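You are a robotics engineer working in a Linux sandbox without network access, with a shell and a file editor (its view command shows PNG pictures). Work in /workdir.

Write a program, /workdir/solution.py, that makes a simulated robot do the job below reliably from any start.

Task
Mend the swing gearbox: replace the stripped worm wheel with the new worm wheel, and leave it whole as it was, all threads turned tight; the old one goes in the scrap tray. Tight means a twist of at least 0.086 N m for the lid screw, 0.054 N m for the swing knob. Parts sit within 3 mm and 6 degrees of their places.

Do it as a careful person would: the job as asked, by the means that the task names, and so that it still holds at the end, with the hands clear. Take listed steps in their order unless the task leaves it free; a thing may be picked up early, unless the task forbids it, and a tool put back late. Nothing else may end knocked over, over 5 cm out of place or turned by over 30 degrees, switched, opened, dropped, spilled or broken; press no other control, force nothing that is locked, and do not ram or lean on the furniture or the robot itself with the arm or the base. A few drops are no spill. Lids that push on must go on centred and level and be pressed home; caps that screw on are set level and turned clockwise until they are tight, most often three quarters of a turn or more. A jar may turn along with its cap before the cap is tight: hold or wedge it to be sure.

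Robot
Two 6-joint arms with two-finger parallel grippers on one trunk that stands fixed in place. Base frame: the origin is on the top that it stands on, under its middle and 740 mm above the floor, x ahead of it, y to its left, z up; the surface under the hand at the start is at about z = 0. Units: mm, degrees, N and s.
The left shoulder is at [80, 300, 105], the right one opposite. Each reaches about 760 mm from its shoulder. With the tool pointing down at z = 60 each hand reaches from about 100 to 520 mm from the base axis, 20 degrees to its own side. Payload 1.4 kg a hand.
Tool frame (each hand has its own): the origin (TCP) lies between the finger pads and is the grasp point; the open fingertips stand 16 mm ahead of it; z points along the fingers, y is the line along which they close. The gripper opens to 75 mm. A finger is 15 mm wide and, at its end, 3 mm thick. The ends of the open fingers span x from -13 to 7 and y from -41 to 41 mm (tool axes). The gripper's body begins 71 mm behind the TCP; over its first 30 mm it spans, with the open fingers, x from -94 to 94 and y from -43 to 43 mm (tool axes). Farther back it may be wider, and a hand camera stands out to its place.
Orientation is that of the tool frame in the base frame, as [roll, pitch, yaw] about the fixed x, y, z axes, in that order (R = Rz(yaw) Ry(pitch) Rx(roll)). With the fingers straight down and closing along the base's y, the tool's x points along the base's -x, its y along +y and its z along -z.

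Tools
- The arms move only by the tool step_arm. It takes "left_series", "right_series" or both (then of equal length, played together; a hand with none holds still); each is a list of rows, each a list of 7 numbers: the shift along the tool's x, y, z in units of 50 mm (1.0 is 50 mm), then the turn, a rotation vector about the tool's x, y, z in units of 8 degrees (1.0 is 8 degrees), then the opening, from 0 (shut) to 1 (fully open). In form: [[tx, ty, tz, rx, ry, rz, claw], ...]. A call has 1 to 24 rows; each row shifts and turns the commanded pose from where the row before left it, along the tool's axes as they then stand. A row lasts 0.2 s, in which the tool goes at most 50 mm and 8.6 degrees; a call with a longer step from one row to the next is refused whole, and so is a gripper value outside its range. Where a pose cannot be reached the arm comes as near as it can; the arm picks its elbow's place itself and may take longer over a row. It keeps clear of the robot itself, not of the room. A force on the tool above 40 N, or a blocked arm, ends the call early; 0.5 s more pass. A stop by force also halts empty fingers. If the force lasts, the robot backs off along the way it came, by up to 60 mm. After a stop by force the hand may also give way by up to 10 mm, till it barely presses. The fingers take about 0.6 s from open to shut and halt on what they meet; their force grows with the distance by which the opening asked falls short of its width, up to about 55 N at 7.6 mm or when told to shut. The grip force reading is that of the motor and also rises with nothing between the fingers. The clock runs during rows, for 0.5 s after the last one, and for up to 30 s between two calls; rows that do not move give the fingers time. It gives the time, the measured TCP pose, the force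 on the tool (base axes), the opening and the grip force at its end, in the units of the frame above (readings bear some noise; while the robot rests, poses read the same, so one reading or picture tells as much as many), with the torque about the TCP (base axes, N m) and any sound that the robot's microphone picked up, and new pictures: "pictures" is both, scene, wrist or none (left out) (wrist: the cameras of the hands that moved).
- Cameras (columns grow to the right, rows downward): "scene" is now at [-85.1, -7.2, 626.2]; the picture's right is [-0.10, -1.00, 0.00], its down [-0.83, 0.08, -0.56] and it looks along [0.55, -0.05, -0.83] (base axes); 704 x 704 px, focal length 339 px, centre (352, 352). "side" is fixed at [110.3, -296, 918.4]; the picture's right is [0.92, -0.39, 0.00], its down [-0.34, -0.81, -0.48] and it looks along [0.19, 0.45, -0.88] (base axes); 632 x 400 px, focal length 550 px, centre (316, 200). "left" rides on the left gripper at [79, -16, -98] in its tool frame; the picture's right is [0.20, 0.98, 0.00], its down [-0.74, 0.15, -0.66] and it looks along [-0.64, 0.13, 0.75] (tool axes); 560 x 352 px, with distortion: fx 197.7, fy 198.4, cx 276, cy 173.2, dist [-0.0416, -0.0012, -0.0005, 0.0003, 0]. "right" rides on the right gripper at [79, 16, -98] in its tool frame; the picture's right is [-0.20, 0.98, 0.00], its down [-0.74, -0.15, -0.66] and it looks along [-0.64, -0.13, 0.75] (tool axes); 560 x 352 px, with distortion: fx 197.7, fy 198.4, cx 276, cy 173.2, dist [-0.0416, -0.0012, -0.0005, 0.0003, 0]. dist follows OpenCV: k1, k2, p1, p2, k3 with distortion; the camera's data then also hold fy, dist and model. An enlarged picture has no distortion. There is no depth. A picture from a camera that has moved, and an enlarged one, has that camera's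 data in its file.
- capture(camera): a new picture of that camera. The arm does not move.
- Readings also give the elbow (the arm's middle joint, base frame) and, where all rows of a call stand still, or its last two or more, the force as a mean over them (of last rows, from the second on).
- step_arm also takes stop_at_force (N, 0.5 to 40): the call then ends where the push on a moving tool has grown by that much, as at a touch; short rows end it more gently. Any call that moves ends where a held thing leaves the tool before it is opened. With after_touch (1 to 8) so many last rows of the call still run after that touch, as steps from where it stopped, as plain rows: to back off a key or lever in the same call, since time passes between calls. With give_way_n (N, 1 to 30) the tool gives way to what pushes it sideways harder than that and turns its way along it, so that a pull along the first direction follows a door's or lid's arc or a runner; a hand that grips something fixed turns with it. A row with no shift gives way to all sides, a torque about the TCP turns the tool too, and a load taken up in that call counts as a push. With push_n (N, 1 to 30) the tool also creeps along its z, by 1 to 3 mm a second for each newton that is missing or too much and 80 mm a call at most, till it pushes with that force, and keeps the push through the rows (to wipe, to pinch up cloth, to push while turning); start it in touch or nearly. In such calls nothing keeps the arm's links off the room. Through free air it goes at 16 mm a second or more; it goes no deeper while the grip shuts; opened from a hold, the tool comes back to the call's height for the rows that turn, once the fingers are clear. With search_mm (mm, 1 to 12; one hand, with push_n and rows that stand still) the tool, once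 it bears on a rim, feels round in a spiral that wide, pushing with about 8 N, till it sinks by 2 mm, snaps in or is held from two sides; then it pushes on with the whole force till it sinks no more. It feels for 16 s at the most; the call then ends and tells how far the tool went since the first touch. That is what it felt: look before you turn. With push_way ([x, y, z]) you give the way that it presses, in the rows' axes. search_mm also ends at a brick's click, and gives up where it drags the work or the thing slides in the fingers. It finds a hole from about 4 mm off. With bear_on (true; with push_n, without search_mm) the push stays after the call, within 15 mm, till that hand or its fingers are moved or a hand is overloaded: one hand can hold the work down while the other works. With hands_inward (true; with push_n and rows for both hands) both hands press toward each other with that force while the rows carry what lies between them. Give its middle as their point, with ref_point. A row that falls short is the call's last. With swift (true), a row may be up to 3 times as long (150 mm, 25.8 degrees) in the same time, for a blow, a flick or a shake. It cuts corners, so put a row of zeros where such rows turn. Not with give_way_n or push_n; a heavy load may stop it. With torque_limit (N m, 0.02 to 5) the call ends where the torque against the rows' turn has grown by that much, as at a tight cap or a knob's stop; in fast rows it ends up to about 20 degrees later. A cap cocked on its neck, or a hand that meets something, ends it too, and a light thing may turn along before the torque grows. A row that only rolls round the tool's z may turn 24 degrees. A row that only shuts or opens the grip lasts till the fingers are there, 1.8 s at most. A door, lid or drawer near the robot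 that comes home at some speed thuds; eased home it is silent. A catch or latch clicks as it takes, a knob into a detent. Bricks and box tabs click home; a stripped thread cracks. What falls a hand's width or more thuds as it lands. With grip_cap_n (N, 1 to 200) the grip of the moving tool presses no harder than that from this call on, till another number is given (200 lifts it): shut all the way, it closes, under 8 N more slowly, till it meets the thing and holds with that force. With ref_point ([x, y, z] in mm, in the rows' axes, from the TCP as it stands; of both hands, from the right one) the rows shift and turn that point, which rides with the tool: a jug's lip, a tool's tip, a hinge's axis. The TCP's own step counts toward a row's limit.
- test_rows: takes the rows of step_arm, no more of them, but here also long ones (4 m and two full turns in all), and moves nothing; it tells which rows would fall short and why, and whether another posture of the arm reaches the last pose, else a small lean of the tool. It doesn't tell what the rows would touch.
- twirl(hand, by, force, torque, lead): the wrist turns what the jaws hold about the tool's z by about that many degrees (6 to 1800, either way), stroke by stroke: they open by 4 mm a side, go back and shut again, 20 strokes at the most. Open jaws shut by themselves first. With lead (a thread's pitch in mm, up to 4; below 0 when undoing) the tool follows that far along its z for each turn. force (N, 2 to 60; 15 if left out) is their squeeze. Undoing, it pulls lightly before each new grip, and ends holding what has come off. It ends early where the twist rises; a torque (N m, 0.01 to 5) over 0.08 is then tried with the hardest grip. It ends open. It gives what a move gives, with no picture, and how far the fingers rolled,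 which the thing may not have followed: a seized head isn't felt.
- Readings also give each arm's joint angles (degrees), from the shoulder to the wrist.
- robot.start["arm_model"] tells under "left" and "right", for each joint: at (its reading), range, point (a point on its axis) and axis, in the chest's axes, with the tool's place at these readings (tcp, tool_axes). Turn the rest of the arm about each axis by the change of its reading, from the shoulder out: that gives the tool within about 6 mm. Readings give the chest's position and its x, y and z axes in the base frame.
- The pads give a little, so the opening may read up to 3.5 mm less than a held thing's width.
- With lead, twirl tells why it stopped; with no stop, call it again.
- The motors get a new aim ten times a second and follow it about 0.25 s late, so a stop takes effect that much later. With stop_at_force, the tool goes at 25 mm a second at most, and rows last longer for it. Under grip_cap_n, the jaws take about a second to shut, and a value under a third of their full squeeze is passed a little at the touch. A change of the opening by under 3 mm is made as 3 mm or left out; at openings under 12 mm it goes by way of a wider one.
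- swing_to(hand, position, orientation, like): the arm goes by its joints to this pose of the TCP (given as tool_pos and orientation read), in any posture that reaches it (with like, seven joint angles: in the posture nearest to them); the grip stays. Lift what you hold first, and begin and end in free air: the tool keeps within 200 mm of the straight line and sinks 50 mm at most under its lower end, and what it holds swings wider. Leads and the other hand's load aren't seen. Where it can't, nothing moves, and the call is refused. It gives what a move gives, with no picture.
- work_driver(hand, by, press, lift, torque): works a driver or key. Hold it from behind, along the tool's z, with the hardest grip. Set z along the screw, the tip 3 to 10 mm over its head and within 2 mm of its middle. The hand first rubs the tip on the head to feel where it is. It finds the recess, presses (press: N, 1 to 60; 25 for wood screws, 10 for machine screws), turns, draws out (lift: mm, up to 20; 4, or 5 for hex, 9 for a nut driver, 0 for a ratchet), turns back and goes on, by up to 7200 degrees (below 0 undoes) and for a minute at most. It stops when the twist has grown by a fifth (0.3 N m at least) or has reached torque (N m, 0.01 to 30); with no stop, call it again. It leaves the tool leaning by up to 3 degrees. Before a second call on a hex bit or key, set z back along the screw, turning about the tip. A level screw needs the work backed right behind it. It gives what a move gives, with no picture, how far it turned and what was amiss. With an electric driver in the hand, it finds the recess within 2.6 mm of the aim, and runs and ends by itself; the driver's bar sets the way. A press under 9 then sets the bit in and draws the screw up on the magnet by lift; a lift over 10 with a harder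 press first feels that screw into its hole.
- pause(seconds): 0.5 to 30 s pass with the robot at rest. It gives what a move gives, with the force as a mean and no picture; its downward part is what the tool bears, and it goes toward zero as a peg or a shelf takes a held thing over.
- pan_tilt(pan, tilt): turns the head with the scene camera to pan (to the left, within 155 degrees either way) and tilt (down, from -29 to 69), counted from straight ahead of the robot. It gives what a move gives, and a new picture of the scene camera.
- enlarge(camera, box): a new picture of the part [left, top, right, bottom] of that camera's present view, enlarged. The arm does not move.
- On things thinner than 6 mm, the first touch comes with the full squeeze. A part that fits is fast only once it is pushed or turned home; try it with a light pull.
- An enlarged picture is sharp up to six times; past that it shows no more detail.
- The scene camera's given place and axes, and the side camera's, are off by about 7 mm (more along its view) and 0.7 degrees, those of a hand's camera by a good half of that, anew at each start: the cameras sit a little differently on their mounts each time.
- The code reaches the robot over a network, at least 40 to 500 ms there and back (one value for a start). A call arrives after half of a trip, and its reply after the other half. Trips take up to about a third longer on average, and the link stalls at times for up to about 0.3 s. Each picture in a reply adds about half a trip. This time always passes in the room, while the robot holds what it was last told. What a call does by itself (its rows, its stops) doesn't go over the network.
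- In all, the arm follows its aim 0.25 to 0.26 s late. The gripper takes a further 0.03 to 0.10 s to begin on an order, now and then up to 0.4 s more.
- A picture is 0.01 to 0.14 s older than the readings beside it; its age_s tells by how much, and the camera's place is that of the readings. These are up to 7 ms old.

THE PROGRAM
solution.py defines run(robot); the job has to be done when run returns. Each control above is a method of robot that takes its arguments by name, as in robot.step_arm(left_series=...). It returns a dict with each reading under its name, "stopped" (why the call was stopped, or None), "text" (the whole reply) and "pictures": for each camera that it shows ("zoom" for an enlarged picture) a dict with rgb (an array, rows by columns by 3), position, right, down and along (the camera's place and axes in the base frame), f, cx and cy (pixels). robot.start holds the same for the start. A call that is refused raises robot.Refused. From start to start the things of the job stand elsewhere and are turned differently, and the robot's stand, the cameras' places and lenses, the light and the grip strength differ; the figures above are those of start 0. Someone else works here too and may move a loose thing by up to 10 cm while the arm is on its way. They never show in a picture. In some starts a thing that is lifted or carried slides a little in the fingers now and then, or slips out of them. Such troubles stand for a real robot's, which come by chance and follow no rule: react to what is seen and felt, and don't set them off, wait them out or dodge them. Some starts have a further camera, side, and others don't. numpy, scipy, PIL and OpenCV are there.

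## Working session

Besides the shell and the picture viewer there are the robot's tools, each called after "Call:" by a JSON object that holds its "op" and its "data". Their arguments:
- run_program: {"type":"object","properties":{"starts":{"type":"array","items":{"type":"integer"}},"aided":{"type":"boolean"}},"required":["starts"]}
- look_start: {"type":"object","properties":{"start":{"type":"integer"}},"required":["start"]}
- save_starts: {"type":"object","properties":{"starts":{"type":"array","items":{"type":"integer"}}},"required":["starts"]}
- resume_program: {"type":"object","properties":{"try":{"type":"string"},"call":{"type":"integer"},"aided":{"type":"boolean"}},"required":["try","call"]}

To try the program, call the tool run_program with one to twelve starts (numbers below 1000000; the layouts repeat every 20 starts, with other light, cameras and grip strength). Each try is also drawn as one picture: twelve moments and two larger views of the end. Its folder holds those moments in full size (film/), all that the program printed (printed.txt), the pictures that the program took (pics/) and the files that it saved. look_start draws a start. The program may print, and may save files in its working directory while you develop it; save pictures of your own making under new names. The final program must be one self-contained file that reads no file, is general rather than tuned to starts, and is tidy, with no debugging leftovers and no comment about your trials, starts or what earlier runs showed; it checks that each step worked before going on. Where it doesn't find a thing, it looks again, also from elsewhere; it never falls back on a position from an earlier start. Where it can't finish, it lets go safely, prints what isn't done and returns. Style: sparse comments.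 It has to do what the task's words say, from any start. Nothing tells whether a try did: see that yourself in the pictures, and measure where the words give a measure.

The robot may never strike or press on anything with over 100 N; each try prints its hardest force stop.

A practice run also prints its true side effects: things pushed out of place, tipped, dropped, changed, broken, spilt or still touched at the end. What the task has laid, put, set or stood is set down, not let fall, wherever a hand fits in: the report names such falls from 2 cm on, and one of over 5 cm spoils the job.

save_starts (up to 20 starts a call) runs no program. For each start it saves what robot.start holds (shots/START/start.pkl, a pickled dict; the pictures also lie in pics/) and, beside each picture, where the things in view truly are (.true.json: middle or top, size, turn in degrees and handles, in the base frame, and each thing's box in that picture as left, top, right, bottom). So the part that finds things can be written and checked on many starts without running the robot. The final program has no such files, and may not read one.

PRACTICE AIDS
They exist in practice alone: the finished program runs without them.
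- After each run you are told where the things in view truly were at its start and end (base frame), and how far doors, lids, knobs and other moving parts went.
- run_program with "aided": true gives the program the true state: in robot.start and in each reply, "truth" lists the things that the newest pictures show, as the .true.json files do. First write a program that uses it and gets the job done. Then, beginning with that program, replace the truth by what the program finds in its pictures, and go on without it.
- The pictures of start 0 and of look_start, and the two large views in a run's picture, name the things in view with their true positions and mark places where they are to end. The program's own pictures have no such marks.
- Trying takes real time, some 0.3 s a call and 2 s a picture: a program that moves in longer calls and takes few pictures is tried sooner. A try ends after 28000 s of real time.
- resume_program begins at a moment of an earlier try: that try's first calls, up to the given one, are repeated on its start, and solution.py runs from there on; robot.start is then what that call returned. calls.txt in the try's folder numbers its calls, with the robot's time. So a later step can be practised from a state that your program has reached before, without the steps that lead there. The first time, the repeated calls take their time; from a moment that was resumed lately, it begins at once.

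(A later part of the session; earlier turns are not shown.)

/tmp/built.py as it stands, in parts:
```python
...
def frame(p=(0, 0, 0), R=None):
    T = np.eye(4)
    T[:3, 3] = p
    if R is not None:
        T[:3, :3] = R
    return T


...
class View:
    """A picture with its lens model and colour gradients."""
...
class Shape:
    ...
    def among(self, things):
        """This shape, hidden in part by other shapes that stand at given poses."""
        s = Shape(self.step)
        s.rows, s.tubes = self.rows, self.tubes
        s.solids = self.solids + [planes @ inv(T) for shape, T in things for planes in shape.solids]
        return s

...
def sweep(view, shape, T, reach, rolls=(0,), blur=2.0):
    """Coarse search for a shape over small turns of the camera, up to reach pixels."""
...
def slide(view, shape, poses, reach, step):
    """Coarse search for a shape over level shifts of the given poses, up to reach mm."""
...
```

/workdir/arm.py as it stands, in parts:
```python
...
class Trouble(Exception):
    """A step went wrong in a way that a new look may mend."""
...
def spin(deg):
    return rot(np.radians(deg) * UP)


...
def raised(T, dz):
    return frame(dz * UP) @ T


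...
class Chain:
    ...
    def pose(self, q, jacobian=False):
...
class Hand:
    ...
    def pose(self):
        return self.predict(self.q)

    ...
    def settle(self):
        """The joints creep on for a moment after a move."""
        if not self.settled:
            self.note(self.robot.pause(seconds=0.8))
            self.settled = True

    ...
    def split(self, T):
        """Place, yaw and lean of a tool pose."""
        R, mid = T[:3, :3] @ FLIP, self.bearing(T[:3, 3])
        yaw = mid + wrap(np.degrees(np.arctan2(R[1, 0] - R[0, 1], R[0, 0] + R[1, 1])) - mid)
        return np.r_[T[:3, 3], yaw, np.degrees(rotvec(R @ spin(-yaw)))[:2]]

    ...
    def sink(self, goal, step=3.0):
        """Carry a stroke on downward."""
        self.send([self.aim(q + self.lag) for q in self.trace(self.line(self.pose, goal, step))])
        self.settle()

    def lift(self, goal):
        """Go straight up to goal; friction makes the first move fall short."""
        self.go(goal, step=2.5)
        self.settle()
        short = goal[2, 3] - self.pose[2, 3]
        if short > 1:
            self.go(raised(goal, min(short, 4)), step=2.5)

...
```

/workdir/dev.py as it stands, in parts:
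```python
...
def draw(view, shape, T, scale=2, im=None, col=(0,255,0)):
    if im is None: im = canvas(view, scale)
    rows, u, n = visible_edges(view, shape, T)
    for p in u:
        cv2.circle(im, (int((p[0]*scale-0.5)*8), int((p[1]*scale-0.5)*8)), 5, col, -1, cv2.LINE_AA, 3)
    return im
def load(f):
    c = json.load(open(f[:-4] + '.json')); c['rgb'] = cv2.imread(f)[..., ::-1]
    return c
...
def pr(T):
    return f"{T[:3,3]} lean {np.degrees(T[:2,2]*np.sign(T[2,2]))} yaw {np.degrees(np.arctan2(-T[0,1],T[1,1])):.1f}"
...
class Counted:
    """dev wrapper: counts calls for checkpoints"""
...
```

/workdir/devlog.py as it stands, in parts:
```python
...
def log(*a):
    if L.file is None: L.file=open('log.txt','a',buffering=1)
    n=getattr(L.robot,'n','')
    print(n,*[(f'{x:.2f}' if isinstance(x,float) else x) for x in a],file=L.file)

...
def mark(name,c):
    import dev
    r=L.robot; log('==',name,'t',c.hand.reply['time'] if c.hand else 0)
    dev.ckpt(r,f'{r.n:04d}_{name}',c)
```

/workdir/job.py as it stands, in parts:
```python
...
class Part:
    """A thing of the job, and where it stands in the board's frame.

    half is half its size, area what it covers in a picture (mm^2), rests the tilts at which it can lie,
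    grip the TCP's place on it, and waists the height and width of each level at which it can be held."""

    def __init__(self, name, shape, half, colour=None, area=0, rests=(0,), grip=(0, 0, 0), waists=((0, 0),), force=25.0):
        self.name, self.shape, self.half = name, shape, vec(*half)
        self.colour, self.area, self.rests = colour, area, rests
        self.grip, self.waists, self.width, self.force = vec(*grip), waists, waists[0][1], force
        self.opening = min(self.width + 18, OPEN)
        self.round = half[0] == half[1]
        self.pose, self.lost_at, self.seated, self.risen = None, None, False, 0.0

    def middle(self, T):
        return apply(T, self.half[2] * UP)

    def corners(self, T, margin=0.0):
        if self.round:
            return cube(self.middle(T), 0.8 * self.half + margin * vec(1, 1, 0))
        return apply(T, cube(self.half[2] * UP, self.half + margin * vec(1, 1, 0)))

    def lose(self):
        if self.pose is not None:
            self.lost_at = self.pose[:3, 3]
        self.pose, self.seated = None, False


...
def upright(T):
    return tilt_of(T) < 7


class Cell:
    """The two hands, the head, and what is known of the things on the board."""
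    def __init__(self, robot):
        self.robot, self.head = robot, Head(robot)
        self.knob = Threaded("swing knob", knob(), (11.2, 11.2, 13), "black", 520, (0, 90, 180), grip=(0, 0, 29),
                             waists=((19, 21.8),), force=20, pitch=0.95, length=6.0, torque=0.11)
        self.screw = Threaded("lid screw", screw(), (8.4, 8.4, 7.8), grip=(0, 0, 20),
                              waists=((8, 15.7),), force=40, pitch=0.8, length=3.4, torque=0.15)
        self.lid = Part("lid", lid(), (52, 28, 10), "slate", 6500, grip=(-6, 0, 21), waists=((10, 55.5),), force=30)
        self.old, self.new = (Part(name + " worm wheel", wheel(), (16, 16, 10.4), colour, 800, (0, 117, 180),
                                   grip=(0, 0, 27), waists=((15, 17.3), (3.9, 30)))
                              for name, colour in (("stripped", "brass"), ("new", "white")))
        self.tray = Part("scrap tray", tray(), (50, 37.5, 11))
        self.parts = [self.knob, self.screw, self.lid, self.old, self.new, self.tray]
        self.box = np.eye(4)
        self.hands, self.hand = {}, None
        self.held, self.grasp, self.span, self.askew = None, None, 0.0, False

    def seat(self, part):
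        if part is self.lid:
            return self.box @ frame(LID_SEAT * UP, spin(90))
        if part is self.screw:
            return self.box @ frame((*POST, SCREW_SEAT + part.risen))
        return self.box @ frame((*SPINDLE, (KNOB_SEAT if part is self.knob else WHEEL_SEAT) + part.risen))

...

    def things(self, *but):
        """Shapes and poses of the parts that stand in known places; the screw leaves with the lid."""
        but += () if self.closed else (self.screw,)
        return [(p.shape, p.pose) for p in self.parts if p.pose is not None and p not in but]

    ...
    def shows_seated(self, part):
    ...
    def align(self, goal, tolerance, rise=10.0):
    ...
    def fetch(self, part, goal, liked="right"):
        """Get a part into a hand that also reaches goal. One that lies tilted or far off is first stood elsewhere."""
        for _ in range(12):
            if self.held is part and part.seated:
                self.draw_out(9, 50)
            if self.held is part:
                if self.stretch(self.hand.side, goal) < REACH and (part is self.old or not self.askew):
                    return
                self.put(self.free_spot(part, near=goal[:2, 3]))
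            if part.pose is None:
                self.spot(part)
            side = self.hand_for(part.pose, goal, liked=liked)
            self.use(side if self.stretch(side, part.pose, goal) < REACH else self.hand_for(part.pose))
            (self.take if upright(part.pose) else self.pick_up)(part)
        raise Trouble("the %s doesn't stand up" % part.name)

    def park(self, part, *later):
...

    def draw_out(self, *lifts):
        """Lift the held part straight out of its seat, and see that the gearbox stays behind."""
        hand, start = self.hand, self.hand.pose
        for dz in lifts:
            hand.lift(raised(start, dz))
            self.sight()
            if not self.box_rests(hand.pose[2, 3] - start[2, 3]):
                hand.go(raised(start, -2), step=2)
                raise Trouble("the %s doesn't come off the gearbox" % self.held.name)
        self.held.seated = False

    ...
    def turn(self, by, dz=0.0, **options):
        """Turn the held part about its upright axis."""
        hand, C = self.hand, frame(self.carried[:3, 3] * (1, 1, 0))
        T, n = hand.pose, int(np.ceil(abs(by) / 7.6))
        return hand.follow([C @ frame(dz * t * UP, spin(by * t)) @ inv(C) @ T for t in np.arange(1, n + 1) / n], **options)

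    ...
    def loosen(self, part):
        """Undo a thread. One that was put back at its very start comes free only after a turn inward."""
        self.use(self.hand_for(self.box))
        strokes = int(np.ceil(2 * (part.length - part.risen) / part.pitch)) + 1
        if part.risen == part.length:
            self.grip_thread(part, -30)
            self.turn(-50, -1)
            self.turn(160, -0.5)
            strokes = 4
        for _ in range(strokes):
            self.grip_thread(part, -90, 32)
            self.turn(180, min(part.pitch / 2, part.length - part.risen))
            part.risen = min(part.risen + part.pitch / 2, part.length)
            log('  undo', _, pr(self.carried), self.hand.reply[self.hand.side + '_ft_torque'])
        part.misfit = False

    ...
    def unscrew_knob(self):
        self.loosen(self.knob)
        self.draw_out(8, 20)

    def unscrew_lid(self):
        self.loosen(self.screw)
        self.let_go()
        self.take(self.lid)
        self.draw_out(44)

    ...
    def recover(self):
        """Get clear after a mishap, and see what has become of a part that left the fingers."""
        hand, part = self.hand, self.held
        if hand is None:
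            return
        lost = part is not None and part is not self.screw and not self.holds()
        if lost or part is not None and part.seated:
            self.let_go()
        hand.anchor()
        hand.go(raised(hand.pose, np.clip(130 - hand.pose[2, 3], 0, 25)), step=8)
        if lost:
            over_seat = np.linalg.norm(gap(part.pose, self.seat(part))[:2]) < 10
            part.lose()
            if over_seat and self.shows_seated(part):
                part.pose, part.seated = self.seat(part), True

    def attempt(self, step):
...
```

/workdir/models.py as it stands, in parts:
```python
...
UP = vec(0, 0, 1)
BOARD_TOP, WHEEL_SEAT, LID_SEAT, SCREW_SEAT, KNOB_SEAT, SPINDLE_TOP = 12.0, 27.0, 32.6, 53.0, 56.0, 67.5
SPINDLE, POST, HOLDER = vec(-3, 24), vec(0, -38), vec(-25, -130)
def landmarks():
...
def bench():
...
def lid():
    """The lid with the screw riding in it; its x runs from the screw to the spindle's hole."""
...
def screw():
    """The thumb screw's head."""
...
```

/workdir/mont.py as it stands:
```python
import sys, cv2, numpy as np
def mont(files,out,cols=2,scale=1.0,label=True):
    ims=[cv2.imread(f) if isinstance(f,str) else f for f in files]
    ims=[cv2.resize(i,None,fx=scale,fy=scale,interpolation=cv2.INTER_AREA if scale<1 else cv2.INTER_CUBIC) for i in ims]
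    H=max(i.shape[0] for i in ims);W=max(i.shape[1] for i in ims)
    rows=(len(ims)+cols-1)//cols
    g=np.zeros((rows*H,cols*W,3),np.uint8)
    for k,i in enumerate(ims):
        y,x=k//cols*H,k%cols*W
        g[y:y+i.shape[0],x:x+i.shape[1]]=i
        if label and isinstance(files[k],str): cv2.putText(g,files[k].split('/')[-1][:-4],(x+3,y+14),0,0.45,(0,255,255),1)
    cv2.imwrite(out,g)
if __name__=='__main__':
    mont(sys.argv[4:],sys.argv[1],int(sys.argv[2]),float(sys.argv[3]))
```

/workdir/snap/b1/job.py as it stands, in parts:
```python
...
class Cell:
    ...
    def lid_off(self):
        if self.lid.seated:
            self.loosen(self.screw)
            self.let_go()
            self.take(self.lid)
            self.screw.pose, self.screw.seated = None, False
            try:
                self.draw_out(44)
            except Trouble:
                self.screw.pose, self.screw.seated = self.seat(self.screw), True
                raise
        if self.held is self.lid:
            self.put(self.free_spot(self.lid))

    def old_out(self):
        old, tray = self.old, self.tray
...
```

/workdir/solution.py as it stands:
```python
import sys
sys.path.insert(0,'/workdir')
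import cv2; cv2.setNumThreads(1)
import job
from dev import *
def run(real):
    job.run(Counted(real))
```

```bash
cd /workdir && ls runs/048_start104/ck* | xargs -n1 basename | tr '\n' ' '; grep -v "lag \|fix \|align" runs/048_start104/log.txt | awk '$1>255 && $1<400' | cut -c1-190; echo ....; grep -v "lag \|fix \|align" runs/048_start104/log.txt | grep -A12 "left the tool" | cut -c1-190 | head -40; grep "tighten" runs/048_start104/log.txt | cut -c1-60,120-200
```

```text
ck_0000_survey.pkl ck_0004_knob_off.pkl ck_0163_lid_off.pkl ck_0282_trouble.pkl ck_0380_old_out.pkl ck_0425_new_in.pkl ck_0470_lid_on.pkl ck_0487_trouble.pkl ck_0657_knob_on.pkl ck_0662_trouble.pkl ck_0865_rest.pkl 263   boxpose 0.87 [-0.11  0.41 32.36] lean [0.08 0.14] yaw 90.5 | err [ 0.1 -0.4  0.4] y-90 t0
266   take [ 0.   -0.85 -6.94] [-0.2   0.34 -0.28]
270   take [-0.32 -1.16 -1.73] [-0.01  0.2  -0.15]
274   take [ 0.82  0.19 -0.36] [-0.3  -0.02  0.05]
275   clasp lid 55.40 28.60 [-0.88 -6.37 54.36] lean [-0.07 -0.23] yaw 90.3
281   rests 43.10 0.38 0.82 | housing [-2.  0. 38.] t5
282 TROUBLE lid_off the lid doesn't come off the gearbox
282 == trouble t 554.30
282 [ckpt 0282_trouble call 282]
293   boxpose 0.94 [-0.54  0.8  32.19] lean [-0.12  0.13] yaw 90.1 | err [-0.4  0.2  0.6] y-90 t0
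296   take [-1.05  0.07 -7.05] [ 0.01  0.12 -0.14]
300   take [-0.37 -1.88 -0.4 ] [ 0.12  0.04 -0.16]
304   take [0.81 0.48 1.4 ] [-0.08 -0.19  0.17]
305   clasp lid screw 15.40 33.90 [ -0.94 -37.79  75.18] lean [0.14 0.09] yaw -1.0
313   clasp lid screw 15.60 31.30 [ -0.26 -37.14  75.54] lean [ 0.27 -0.24] yaw -60.7
315   undo 0 [  0.63 -38.08  57.63] lean [-0.29 -0.09] yaw 118.3 [-0.01, -0.02, -0.04]
321   clasp lid screw 15.60 31.00 [ -0.13 -37.89  75.18] lean [0.02 0.33] yaw -60.4
323   undo 1 [ -0.49 -37.46  57.35] lean [-0.33  0.01] yaw 118.6 [0.0, -0.06, -0.07]
329   clasp lid screw 15.60 31.30 [ -0.34 -37.2   76.37] lean [0.02 0.33] yaw -60.6
331   undo 2 [ -0.33 -37.44  57.44] lean [-0.4  -0.26] yaw 118.5 [-0.01, -0.08, -0.08]
337   clasp lid screw 15.60 31.00 [ -0.06 -37.39  76.46] lean [0.06 0.13] yaw -60.5
339   undo 3 [ -0.55 -37.3   56.76] lean [-0.23 -0.16] yaw 118.7 [0.06, -0.03, -0.01]
347   boxpose 0.91 [-0.22 -0.25 32.4 ] lean [0.1  0.13] yaw 89.9 | err [0.2 0.2 0.4] y-90 t0
350   take [-0.31  0.17 -6.44] [-0.11  0.17 -0.23]
354   take [ 0.11  0.61 -0.93] [ 0.03 -0.02  0.18]
355   clasp lid 55.40 28.70 [-0.9  -6.96 54.81] lean [-0.06  0.11] yaw 89.8
361   rests 44.90 0.84 0.00 | housing [0. 0. 0.] t0
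363 free spot lid [  88. -102.   12.] lean [0. 0.] yaw 39.5 8.98 35.150394 35.150394 292.43
363   landing 0.00 0.00
369   grasp lid 0.76 [-0.2  -0.42  0.02] [0.1  0.02 0.23] [-6.89 -0.77 22.22] | err [ 0.1  0.5 -0.2] y-140 t1
374   put [  90.34 -101.83   12.4 ] lean [-0.39 -0.28] yaw 39.3
380   find lid [  89.87 -101.41   12.33] lean [-0.13 -0.14] yaw 39.5 0.83 | err [ 0.1  0.4 -0.5] y-140 t0
380 == old_out t 713.60
380 [ckpt 0380_old_out call 380]
386   boxpose 0.82 [-0.71 -0.23 -0.1 ] lean [-0.04  0.19] yaw -0.3 
389   take [ 0.07 -0.25 -5.66] [-0.19  0.08 -0.29]
393   take [-0.08  0.33 -1.07] [-0.04 -0.1  -0.  ]
394   clasp stripped worm wheel 16.80 24.00 [-4.2  24.13 55.47] lean [0.03 0.04] yaw 41.4
398   rests 8.04 0.77 0.40 | housing [0. 0. 0.] t0
....
487    >> step_arm stopped in row 1 (right hand): the held thing left the tool; the commanded  
487 TROUBLE lid_on the right arm was stopped (stopped in row 1 (right hand): the held thing left the tool; the commanded pose is now the measured one)
487 == trouble t 840.60
487 [ckpt 0487_trouble call 487]
495 spot lid [104. -98.  22.] 0.00 1.21 [ 94.44 -96.88  13.3 ] lean [0.14 0.17] yaw 41.8 0.22 | err [ 0.5 -0.2 -1.5] y-138 t0
500   find lid [ 95.12 -97.09  12.35] lean [-0.16 -0.12] yaw 42.0 0.80 | err [-0.1  0.1 -0.6] y-138 t0
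504   find lid [ 95.03 -97.11  12.47] lean [-0.12 -0.14] yaw 42.0 0.81 | err [-0.   0.1 -0.7] y-138 t0
504   take [-0.39 -0.97 -6.76] [-0.15  0.2   0.22]
508   take [ 0.14 -0.52 -0.16] [ 0.04 -0.06 -0.01]
509   clasp lid 55.70 28.70 [  90.17 -100.42   34.01] lean [-0.01  0.11] yaw 42.1
515   boxpose 0.81 [-0.57  0.06  0.01] lean [-0.   -0.03] yaw -0.0 
516   grasp lid 0.83 [ 0.01  0.   -0.3 ] [ 0.01  0.12 -0.14] [-5.85 -0.18 21.23] | err [ 0.6 -0.3  0. ] y-90 t0
517   screw [ 0.28 -0.76  0.78] 0.94 | err [ 0.1 -0.6  0.4] y-175 t0
525   grasp lid 0.86 [ 0.3  -0.01  0.04] [-0.01 -0.08  0.01] [-5.55 -0.2  21.27] | err [-0.3 -0.1  0.1] y-90 t0
570   tighten 0 False 178.45 3.00 [  0.64 -38.4   56.11] lea-0.8 -0.9] y0 t0
579   tighten 1 False 178.69 2.61 [ -0.47 -36.97  55.65] lea-0.8 -0.5] y180 t0
588   tighten 2 False 178.61 2.21 [ -0.35 -36.82  55.17] lea.2 -0.1] y1 t0
597   tighten 3 False 179.19 1.81 [  0.06 -38.5   54.73] lea0.3] y-180 t1
606   tighten 4 False 178.74 1.41 [ -0.32 -37.58  54.35] lea2 -0.3] y1 t0
615   tighten 5 False 178.58 1.02 [ -0.28 -36.93  54.03] lea-0.8  0.1] y-179 t1
624   tighten 6 False 179.14 0.62 [ -0.39 -37.62  53.81] lea-0.8 -0.5] y1 t0
633   tighten 7 False 178.36 0.22 [ -0.28 -37.96  53.1 ] lea0.2 -0.1] y-178 t0
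641   tighten 8 True 23.72 0.17 [ -0.21 -38.03  53.  ] lean -0.1] y172 t0
649   tighten 9 True 3.67 0.16 [  0.37 -35.64  53.06] lean [2 -0.1] y172 t0
743   tighten 0 False 178.59 5.53 [-2.2  23.61 60.41] lean [1 -0.5] y27 t0
752   tighten 1 False 178.93 5.06 [-3.13 24.22 61.63] lean [-1.1] y-153 t1
761   tighten 2 False 179.00 4.58 [-3.29 23.92 61.14] lean [1 -0.6] y27 t1
770   tighten 3 False 178.85 4.11 [-2.66 23.5  60.23] lean [-0.1] y-153 t0
779   tighten 4 False 178.96 3.64 [-3.56 24.61 60.06] lean [4] y27 t1
788   tighten 5 False 179.06 3.17 [-3.92 24.81 60.44] lean [0.8] y-153 t1
797   tighten 6 False 179.15 2.69 [-3.08 24.35 58.55] lean [.3] y27 t0
806   tighten 7 False 178.90 2.22 [-2.84 23.08 58.16] lean [1 -0.2] y-153 t0
815   tighten 8 False 179.44 1.75 [-4.29 25.04 58.2 ] lean [0.3] y26 t1
824   tighten 9 False 178.77 1.28 [-2.96 24.02 57.1 ] lean [-0.3] y-153 t1
833   tighten 10 False 179.19 0.80 [-3.06 23.39 57.19] lean 2] y26 t0
841   tighten 11 False 178.20 0.33 [-4.36 25.38 56.98] lean 0.7] y-152 t1
849   tighten 12 True 4.40 0.32 [-3.01 24.81 56.12] lean [0..3] y-153 t0
857   tighten 13 True 2.34 0.32 [-1.38 24.01 55.86] lean [-0.3] y-154 t0
```

```bash
cd /workdir && grep -v "lag \|fix \|align" runs/048_start104/log.txt | awk '$1>163 && $1<263' | cut -c1-150; for s in 20 21 25; do echo S$s; grep "undo" runs/044_start$s/log.txt | tail -10| cut -c1-110; done
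```

```text
169   boxpose 0.91 [ 0.12  0.51 32.75] lean [-0.13 -0.15] yaw 90.1 | err [-0.1 -0.5  0.1] y-90 t0
172   take [-0.19 -0.65 -6.12] [ 0.21 -0.13 -0.28]
176   take [-1.36  0.34 -0.18] [0.05 0.01 0.57]
180   take [0.43 0.64 0.55] [ 0.01 -0.03 -0.31]
181   clasp lid screw 15.60 31.90 [ -0.04 -37.98  72.57] lean [0.01 0.09] yaw -60.5
183   undo 0 [ -0.81 -37.09  53.25] lean [-0.32 -0.24] yaw 118.5 [0.01, -0.02, -0.03]
189   clasp lid screw 15.60 31.30 [ -0.68 -36.86  73.66] lean [-0.1   0.14] yaw -60.4
191   undo 1 [ -0.72 -36.61  53.21] lean [-0.21 -0.02] yaw 118.6 [0.04, -0.05, -0.07]
197   clasp lid screw 15.60 30.30 [  0.43 -38.47  73.26] lean [ 0.38 -0.05] yaw -60.7
199   undo 2 [ -0.47 -37.24  53.81] lean [-0.15 -0.55] yaw 118.2 [-0.03, -0.02, -0.04]
205   clasp lid screw 15.60 30.90 [ -0.19 -37.6   73.47] lean [0.27 0.39] yaw -60.7
207   undo 3 [ -0.76 -37.17  54.04] lean [-0.   -0.38] yaw 118.4 [-0.09, -0.11, -0.06]
213   clasp lid screw 15.60 30.40 [ -2.55 -36.19  75.08] lean [ 0.23 -0.04] yaw -60.7
215   undo 4 [ -1.85 -36.34  55.25] lean [-0.44 -0.43] yaw 118.4 [0.0, -0.01, -0.07]
221   clasp lid screw 15.60 31.40 [ -0.96 -36.31  74.54] lean [0.23 0.25] yaw -60.4
223   undo 5 [ -1.4  -36.65  54.81] lean [-0.12 -0.75] yaw 118.6 [-0.05, -0.06, -0.06]
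229   clasp lid screw 15.60 31.40 [ -0.   -37.08  75.95] lean [0.2  0.11] yaw -60.6
231   undo 6 [ -0.27 -36.87  54.93] lean [ 0.03 -0.43] yaw 118.3 [-0.01, -0.08, -0.06]
237   clasp lid screw 15.60 31.80 [ -0.6  -38.21  76.47] lean [0.13 0.03] yaw -60.4
239   undo 7 [ -1.17 -37.4   55.88] lean [-0.2  -0.05] yaw 118.6 [-0.06, -0.04, -0.1]
245   clasp lid screw 15.60 30.90 [ -1.2  -36.73  75.92] lean [0.12 0.04] yaw -60.5
247   undo 8 [ -1.93 -37.51  58.17] lean [-0.31 -0.48] yaw 118.6 [0.02, -0.08, -0.05]
253   clasp lid screw 15.40 31.80 [ -0.45 -36.99  76.35] lean [0.36 0.21] yaw -60.7
255   undo 9 [ -0.78 -36.55  55.89] lean [-0.55 -0.49] yaw 117.7 [-0.04, -0.05, -0.22]
S20
173   undo 0 [ -0.52 -35.98  53.32] lean [ 0.19 -0.36] yaw 141.5 [-0.05, -0.08, -0.07]
181   undo 1 [  0.61 -36.64  53.62] lean [-0.52 -0.56] yaw 141.5 [-0.07, -0.06, -0.06]
189   undo 2 [  1.34 -36.37  53.94] lean [-0.29 -0.12] yaw 141.6 [0.1, -0.05, -0.09]
197   undo 3 [  0.15 -36.43  54.75] lean [-0.31 -0.43] yaw 141.5 [-0.03, -0.02, -0.1]
205   undo 4 [ -0.03 -36.19  55.11] lean [ 0.   -0.49] yaw 141.5 [-0.07, -0.01, -0.1]
213   undo 5 [  0.31 -36.59  55.16] lean [-0.08 -0.41] yaw 141.8 [0.08, -0.01, -0.1]
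221   undo 6 [ -0.08 -35.94  55.94] lean [-0.15 -0.61] yaw 141.4 [-0.07, -0.05, -0.08]
229   undo 7 [ -0.71 -36.3   56.49] lean [-0.04 -0.59] yaw 141.9 [-0.07, -0.05, -0.11]
237   undo 8 [ -0.49 -36.16  56.29] lean [ 0.39 -0.66] yaw 141.7 [-0.07, 0.0, -0.08]
245   undo 9 [  0.22 -35.25  56.54] lean [-0.18 -0.82] yaw 141.4 [0.04, 0.02, -0.07]
S21
177   undo 0 [ -1.84 -36.72  53.78] lean [ 0.33 -0.81] yaw 127.4 [-0.06, -0.05, -0.06]
185   undo 1 [ -0.17 -37.32  54.05] lean [ 0.12 -0.5 ] yaw 127.7 [-0.04, -0.07, -0.08]
193   undo 2 [ -0.95 -37.21  54.26] lean [ 0.29 -0.31] yaw 127.1 [-0.01, -0.01, -0.12]
201   undo 3 [ -1.12 -37.43  54.85] lean [ 0.2  -0.48] yaw 127.0 [-0.05, -0.08, -0.07]
209   undo 4 [ -1.34 -37.21  54.91] lean [ 0.22 -0.48] yaw 127.0 [-0.01, 0.01, -0.06]
217   undo 5 [ -1.02 -36.85  55.55] lean [ 0.36 -0.52] yaw 127.1 [-0.1, 0.0, -0.07]
225   undo 6 [ -0.6  -37.    56.02] lean [ 0.24 -0.43] yaw 127.2 [-0.06, -0.07, -0.08]
233   undo 7 [ -1.34 -37.5   56.12] lean [ 0.16 -0.41] yaw 127.4 [-0.01, -0.03, -0.08]
241   undo 8 [ -1.33 -37.87  56.6 ] lean [ 0.37 -0.37] yaw 127.1 [0.03, 0.06, -0.06]
249   undo 9 [ -1.19 -37.49  56.33] lean [ 0.28 -0.44] yaw 127.2 [0.07, 0.06, -0.06]
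S25
179   undo 0 [ -1.47 -37.31  54.09] lean [-0.03 -0.26] yaw 141.1 [-0.1, 0.01, -0.09]
187   undo 1 [ -1.37 -37.34  54.13] lean [-0.32 -0.18] yaw 140.7 [-0.05, -0.03, -0.04]
195   undo 2 [ -0.86 -37.27  54.55] lean [-0.21 -0.4 ] yaw 140.7 [-0.08, -0.06, -0.03]
203   undo 3 [  0.1  -37.44  54.76] lean [-0.27 -0.1 ] yaw 140.6 [-0.05, -0.04, -0.04]
211   undo 4 [  0.14 -37.86  55.4 ] lean [-0.36 -0.02] yaw 140.1 [0.01, -0.01, -0.06]
219   undo 5 [ -0.54 -37.59  55.78] lean [-0.28 -0.09] yaw 140.8 [-0.09, -0.07, -0.1]
227   undo 6 [ -0.19 -38.28  56.51] lean [-0.38 -0.53] yaw 140.4 [-0.08, -0.01, -0.06]
235   undo 7 [ -0.34 -37.19  56.33] lean [-0.36 -0.27] yaw 141.1 [-0.01, -0.01, -0.08]
243   undo 8 [ -0.75 -37.51  56.91] lean [-0.19 -0.43] yaw 140.8 [-0.01, 0.0, -0.05]
251   undo 9 [ -0.51 -36.55  57.14] lean [-0.19 -0.42] yaw 140.4 [-0.07, -0.04, -0.08]
```

```bash
cd /workdir && python3 - <<'E'
import re,glob,numpy as np
for f in sorted(glob.glob('runs/04[0-8]_start*/log.txt'))+sorted(glob.glob('runs/03*_start*/log.txt')):
    L=open(f).read().split('\n'); part=None; out=[]
    for l in L:
        m=re.search(r'clasp (lid screw|swing knob)',l)
        if m: part=m.group(1)
        m=re.search(r'undo (\d+) \[\s*(\S+)\s+(\S+)\s+(\S+?)\s*\] .*\[(.*), (.*), (.*)\]',l)
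        if m and part=='lid screw' and int(m.group(1))>=7: out.append(f"{float(m.group(4)):.1f}/{m.group(7)}")
        m=re.search(r'TROUBLE lid_off (.*)',l)
        if m: out.append('T:'+m.group(1)[:22])
    if out: print(f[5:16],*out)
E
```

```text
042_start10 56.5/-0.06 57.3/-0.04 57.4/-0.07
042_start11 56.1/-0.08 56.5/-0.06 56.7/-0.06
042_start13 56.6/-0.09 56.9/0.0 56.7/-0.05
042_start14 56.3/-0.05 56.7/-0.04 57.1/-0.04 T:the lid doesn't come o
042_start2/ 56.4/-0.06 57.2/-0.03 57.1/-0.06
042_start3/ 57.1/-0.08 56.9/-0.07 57.2/-0.05
042_start4/ 56.4/-0.07 57.3/-0.07 56.8/-0.07
042_start6/ 56.4/-0.11 56.9/-0.06 56.8/-0.05
042_start8/ 56.2/-0.1 56.3/-0.1 56.4/-0.07
043_start0/ 56.6/-0.07 56.9/-0.09 56.7/-0.08
043_start1/ 55.9/-0.08 57.1/-0.05 56.7/-0.05
043_start12 56.1/-0.07 57.0/-0.04 56.4/-0.02
043_start13 56.2/-0.08 57.1/-0.05 57.1/-0.05
043_start15 56.0/-0.07 57.5/-0.05 58.0/-0.03
043_start16 56.4/-0.03 56.5/-0.07 56.9/-0.06
043_start17 56.1/-0.06 57.2/-0.06 57.4/-0.04
043_start18 56.0/-0.08 55.8/-0.04 55.9/-0.07
043_start19 56.8/-0.09 57.1/-0.08 57.4/-0.05
043_start5/ 56.5/-0.07 57.0/-0.06 57.3/-0.07
043_start7/ 56.3/-0.07 56.8/-0.05 57.5/-0.06
043_start9/ 55.7/-0.05 56.0/-0.05 58.0/-0.08
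044_start20 56.5/-0.11 56.3/-0.08 56.5/-0.07
044_start21 56.1/-0.08 56.6/-0.06 56.3/-0.06
044_start22 55.8/-0.04 56.5/-0.04 57.2/-0.06
044_start23 56.5/-0.05 56.4/-0.06 56.8/-0.03
044_start25 56.3/-0.08 56.9/-0.05 57.1/-0.08
044_start27 55.9/-0.08 56.8/-0.04 57.2/-0.05
044_start30 56.2/-0.03 56.1/-0.05 57.2/-0.05
044_start33 56.3/-0.1 57.0/-0.05 56.8/-0.02
044_start34 57.4/-0.06 56.7/-0.05 57.1/-0.07
044_start35 56.0/-0.05 57.8/-0.04 56.3/-0.04
044_start38 55.3/-0.06 55.7/-0.05 56.0/-0.02
048_start10 55.9/-0.1 58.2/-0.05 55.9/-0.22 T:the lid doesn't come o
```

```bash
cd /workdir && cat > t33.py <<'E'
from job import *
from dev import *
P='runs/047_start104/pics/'
w=View(load(P+'321_right.png')); z=View(load(P+'322_zoom.png'))
B=frame((270,-145,0))
w.pose=inv(B)@w.told
marks=landmarks()
S=sweep(w,marks,np.eye(4),30,(-6,-3,0,3,6)); S=fit(w,marks,S,(12,12,12,4,4,4),reach=16,rounds=4)[0]
S,share,_=fit(w,bench().among([(lid(),frame(LID_SEAT*UP,spin(90)))]),S,(3,3,3,1,1,1),reach=4); print(share)
w.pose=inv(S)@w.pose
z.pose=w.pose@inv(w.told)@z.told; print(z.pose[:3,3])
T=frame((*POST,56.4)); shape=screw()
for S in slide(z, shape, [raised(T, dz) for dz in (-3, 0, 3, 6)], 5, 0.4):
    S,share,_=fit(z,shape,S,(3,3,3,1.5,1.5,0.1)); print(gap(S,T)[:3],share)
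cv2.imwrite('/tmp/m.png',draw(z,shape,S,1))
z2=View(load(P+'320_zoom.png')); z2.pose=w.pose@inv(w.told)@z2.told
S,share,_=fit(z2,lid(),frame(LID_SEAT*UP,spin(90)),(3,3,3,3,3,3),reach=10); print(pr(S),share)
E
python3 t33.py
```

```text
0.7131274131274135
[-19.96 -86.83 203.44]
[ 3.62  4.08 -2.94] 0.3101736972704716
[2.98 2.24 1.14] 0.4218362282878415
[ 1.51 -0.62  7.81] 0.41396508728179565
[2.82 1.81 1.85] 0.42183622828784145
[-0.33  0.15 32.34] lean [-0.06  0.57] yaw 90.3 0.9147058823529411
```

View /tmp/m.png

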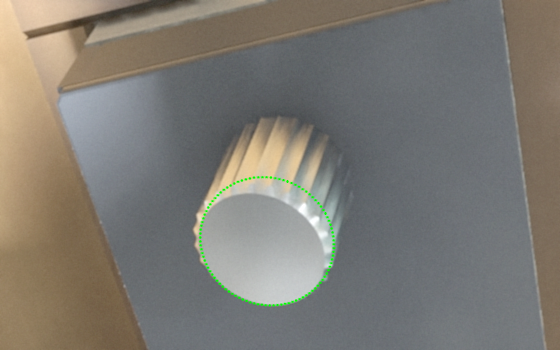

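```bash
cd /workdir && P=runs/047_start104/pics && Q=runs/048_start104/fit && ls $Q | grep jpg | sed -n '8,16p' | tr '\n' ' ' && python3 mont.py /tmp/m.png 3 0.9 $P/298_zoom.png $P/320_zoom.png $P/330_zoom.png $P/334_zoom.png $P/349_zoom.png $P/360_zoom.png $Q/0263_boxpose.jpg $Q/0281_rests.jpg $Q/0293_boxpose.jpg
```

```text
0263_boxpose.jpg 0281_rests.jpg 0293_boxpose.jpg 0347_boxpose.jpg 0361_rests.jpg 0369_held_lid.jpg 0380_lid.jpg 0386_boxpose.jpg 0398_rests.jpg 
```

View /tmp/m.png

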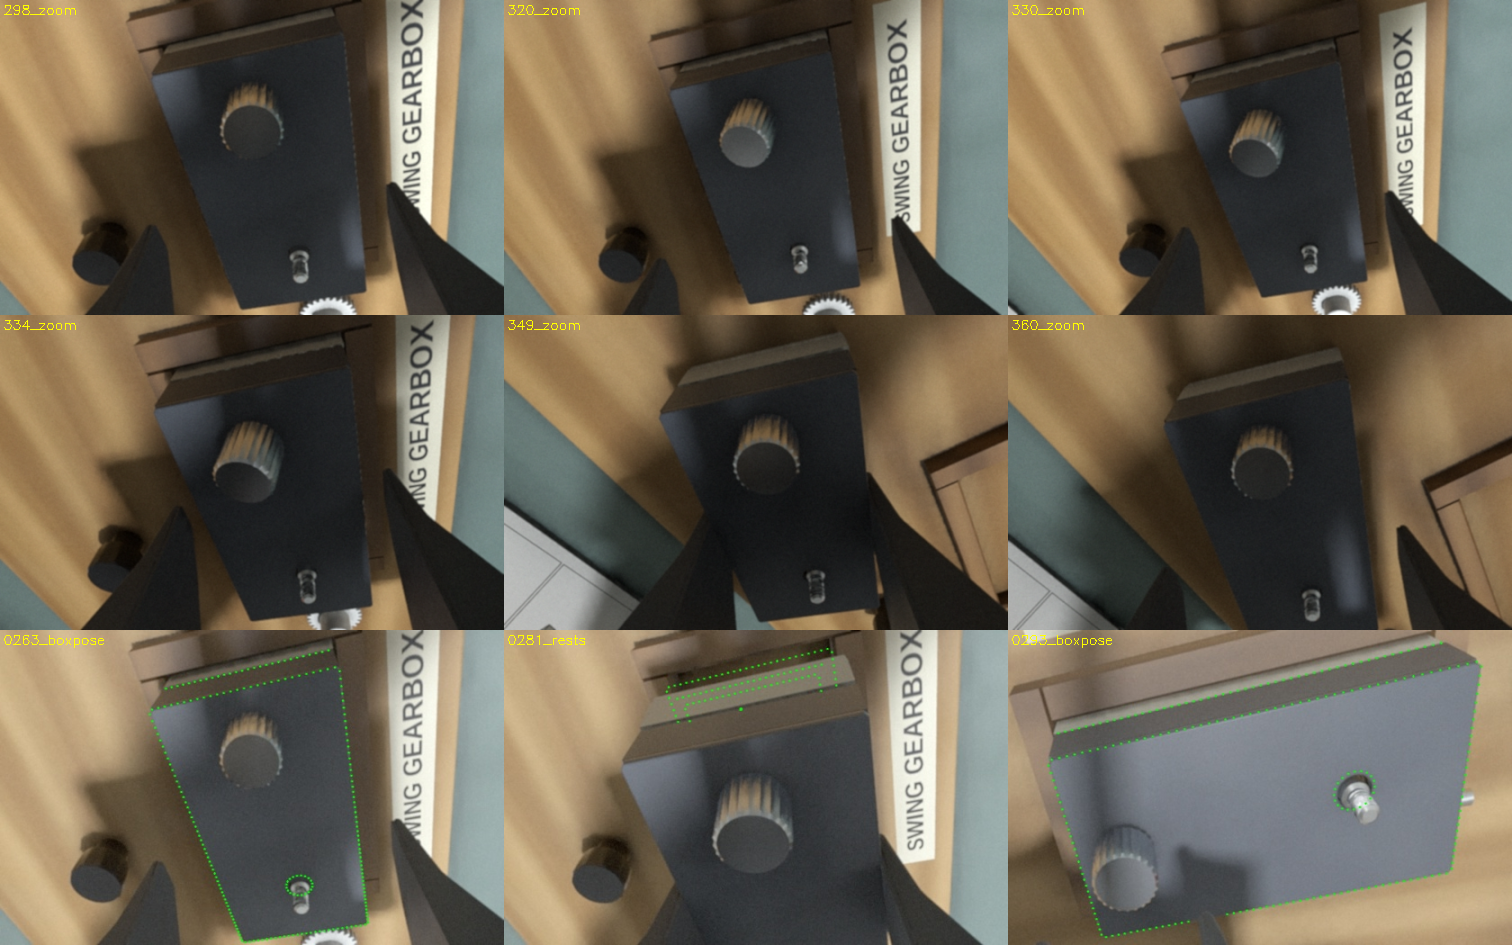

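```bash
cd /workdir && cp job.py old/job_048.py && python3 - <<'E'
s=open('job.py').read()
def rep(a,b,n=1):
    global s
    assert s.count(a)==n,(a,s.count(a))
    s=s.replace(a,b)
rep('''    grip the TCP's place on it, and waists the height and width of each level at which it can be held."""

    def __init__(self, name, shape, half, colour=None, area=0, rests=(0,), grip=(0, 0, 0), waists=((0, 0),), force=25.0):''',
'''    grip the TCP's place on it, waists the height and width of each level at which it can be held,
    and lifts the stages in which it is drawn off the gearbox."""

    def __init__(self, name, shape, half, colour=None, area=0, rests=(0,),
                 grip=(0, 0, 0), waists=((0, 0),), force=25.0, lifts=()):''')
rep('''        self.opening = min(self.width + 18, OPEN)
''','''        self.opening, self.lifts = min(self.width + 18, OPEN), lifts
''')
rep('''waists=((19, 21.8),), force=20, pitch''','''waists=((19, 21.8),), force=20, lifts=(8, 20), pitch''')
rep('''self.lid = Part("lid", lid(), (52, 28, 10), "slate", 6500, grip=(-6, 0, 21), waists=((10, 55.5),), force=30)''',
'''self.lid = Part("lid", lid(), (52, 28, 10), "slate", 6500, grip=(-6, 0, 21),
                        waists=((10, 55.5),), force=30, lifts=(44,))''')
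rep('''waists=((15, 17.3), (3.9, 30)))''','''waists=((15, 17.3), (3.9, 30)), lifts=(9, 50))''')
rep("self.draw_out(9, 50)","self.draw_out()")
rep("self.draw_out(8, 20)","self.draw_out()")
rep("self.draw_out(44)","self.draw_out()",2)
rep("def draw_out(self, *lifts):","def draw_out(self):")
rep("for dz in lifts:","for dz in self.held.lifts:")
rep('''                hand.go(raised(start, -2), step=2)
                raise Trouble("the %s doesn't come off''','''                if self.held is self.lid:
                    self.align(raised(start, 26), 0.7)
                hand.sink(raised(start, -2), 2)
                raise Trouble("the %s doesn't come off''')
rep('''            (self.take if upright(part.pose) else self.pick_up)(part)
''','''            (self.take if upright(part.pose) else self.pick_up)(part)
            part.seated |= not self.askew and self.above_seat(part, self.carried)
''')
rep('''    def things(self, *but):''','''    def above_seat(self, part, T):
        return np.linalg.norm(gap(T, self.seat(part))[:2]) < 10

    def things(self, *but):''')
rep('''            over_seat = np.linalg.norm(gap(part.pose, self.seat(part))[:2]) < 10
            part.lose()
            if over_seat and self.shows_seated(part):''','''            near = self.above_seat(part, part.pose)
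            part.lose()
            if near and self.shows_seated(part):''')
rep('''        """Undo a thread. One that was put back at its very start comes free only after a turn inward."""''',
'''        """Undo a thread, bearing down a little: lifted and put back, it would catch again at its very start,
        where it comes free only after a turn inward."""''')
rep('''            self.turn(160, -0.5)''','''            self.turn(160, -0.7)''')
rep('''self.turn(180, min(part.pitch / 2, part.length - part.risen))''','''self.turn(180, -0.7)''')
open('job.py','w').write(s)
E
cat > drv_catch.py <<'E'
import sys
sys.path.insert(0,'/workdir')
import cv2; cv2.setNumThreads(1)
import job
from job import *
from dev import *
def run(real):
    robot=Counted(real); c=Cell(robot); robot.cell=c
    plain=c.loosen; todo=[1]
    def loosen(part):
        plain(part)
        if part is c.screw and todo:
            todo.pop(); h=c.hand; T=h.pose; h.lift(raised(T,3.5)); h.settle(); log('LIFTED',h.pose[2,3]-T[2,3]); h.go(raised(T,-1),step=2)
    c.loosen=loosen
    for step in (c.survey,c.knob_off,c.lid_off):
        mark(step.__name__,c); c.attempt(step)
    mark('old_out',c)
E
cp drv_catch.py solution.py
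```

```text
(no output)
```

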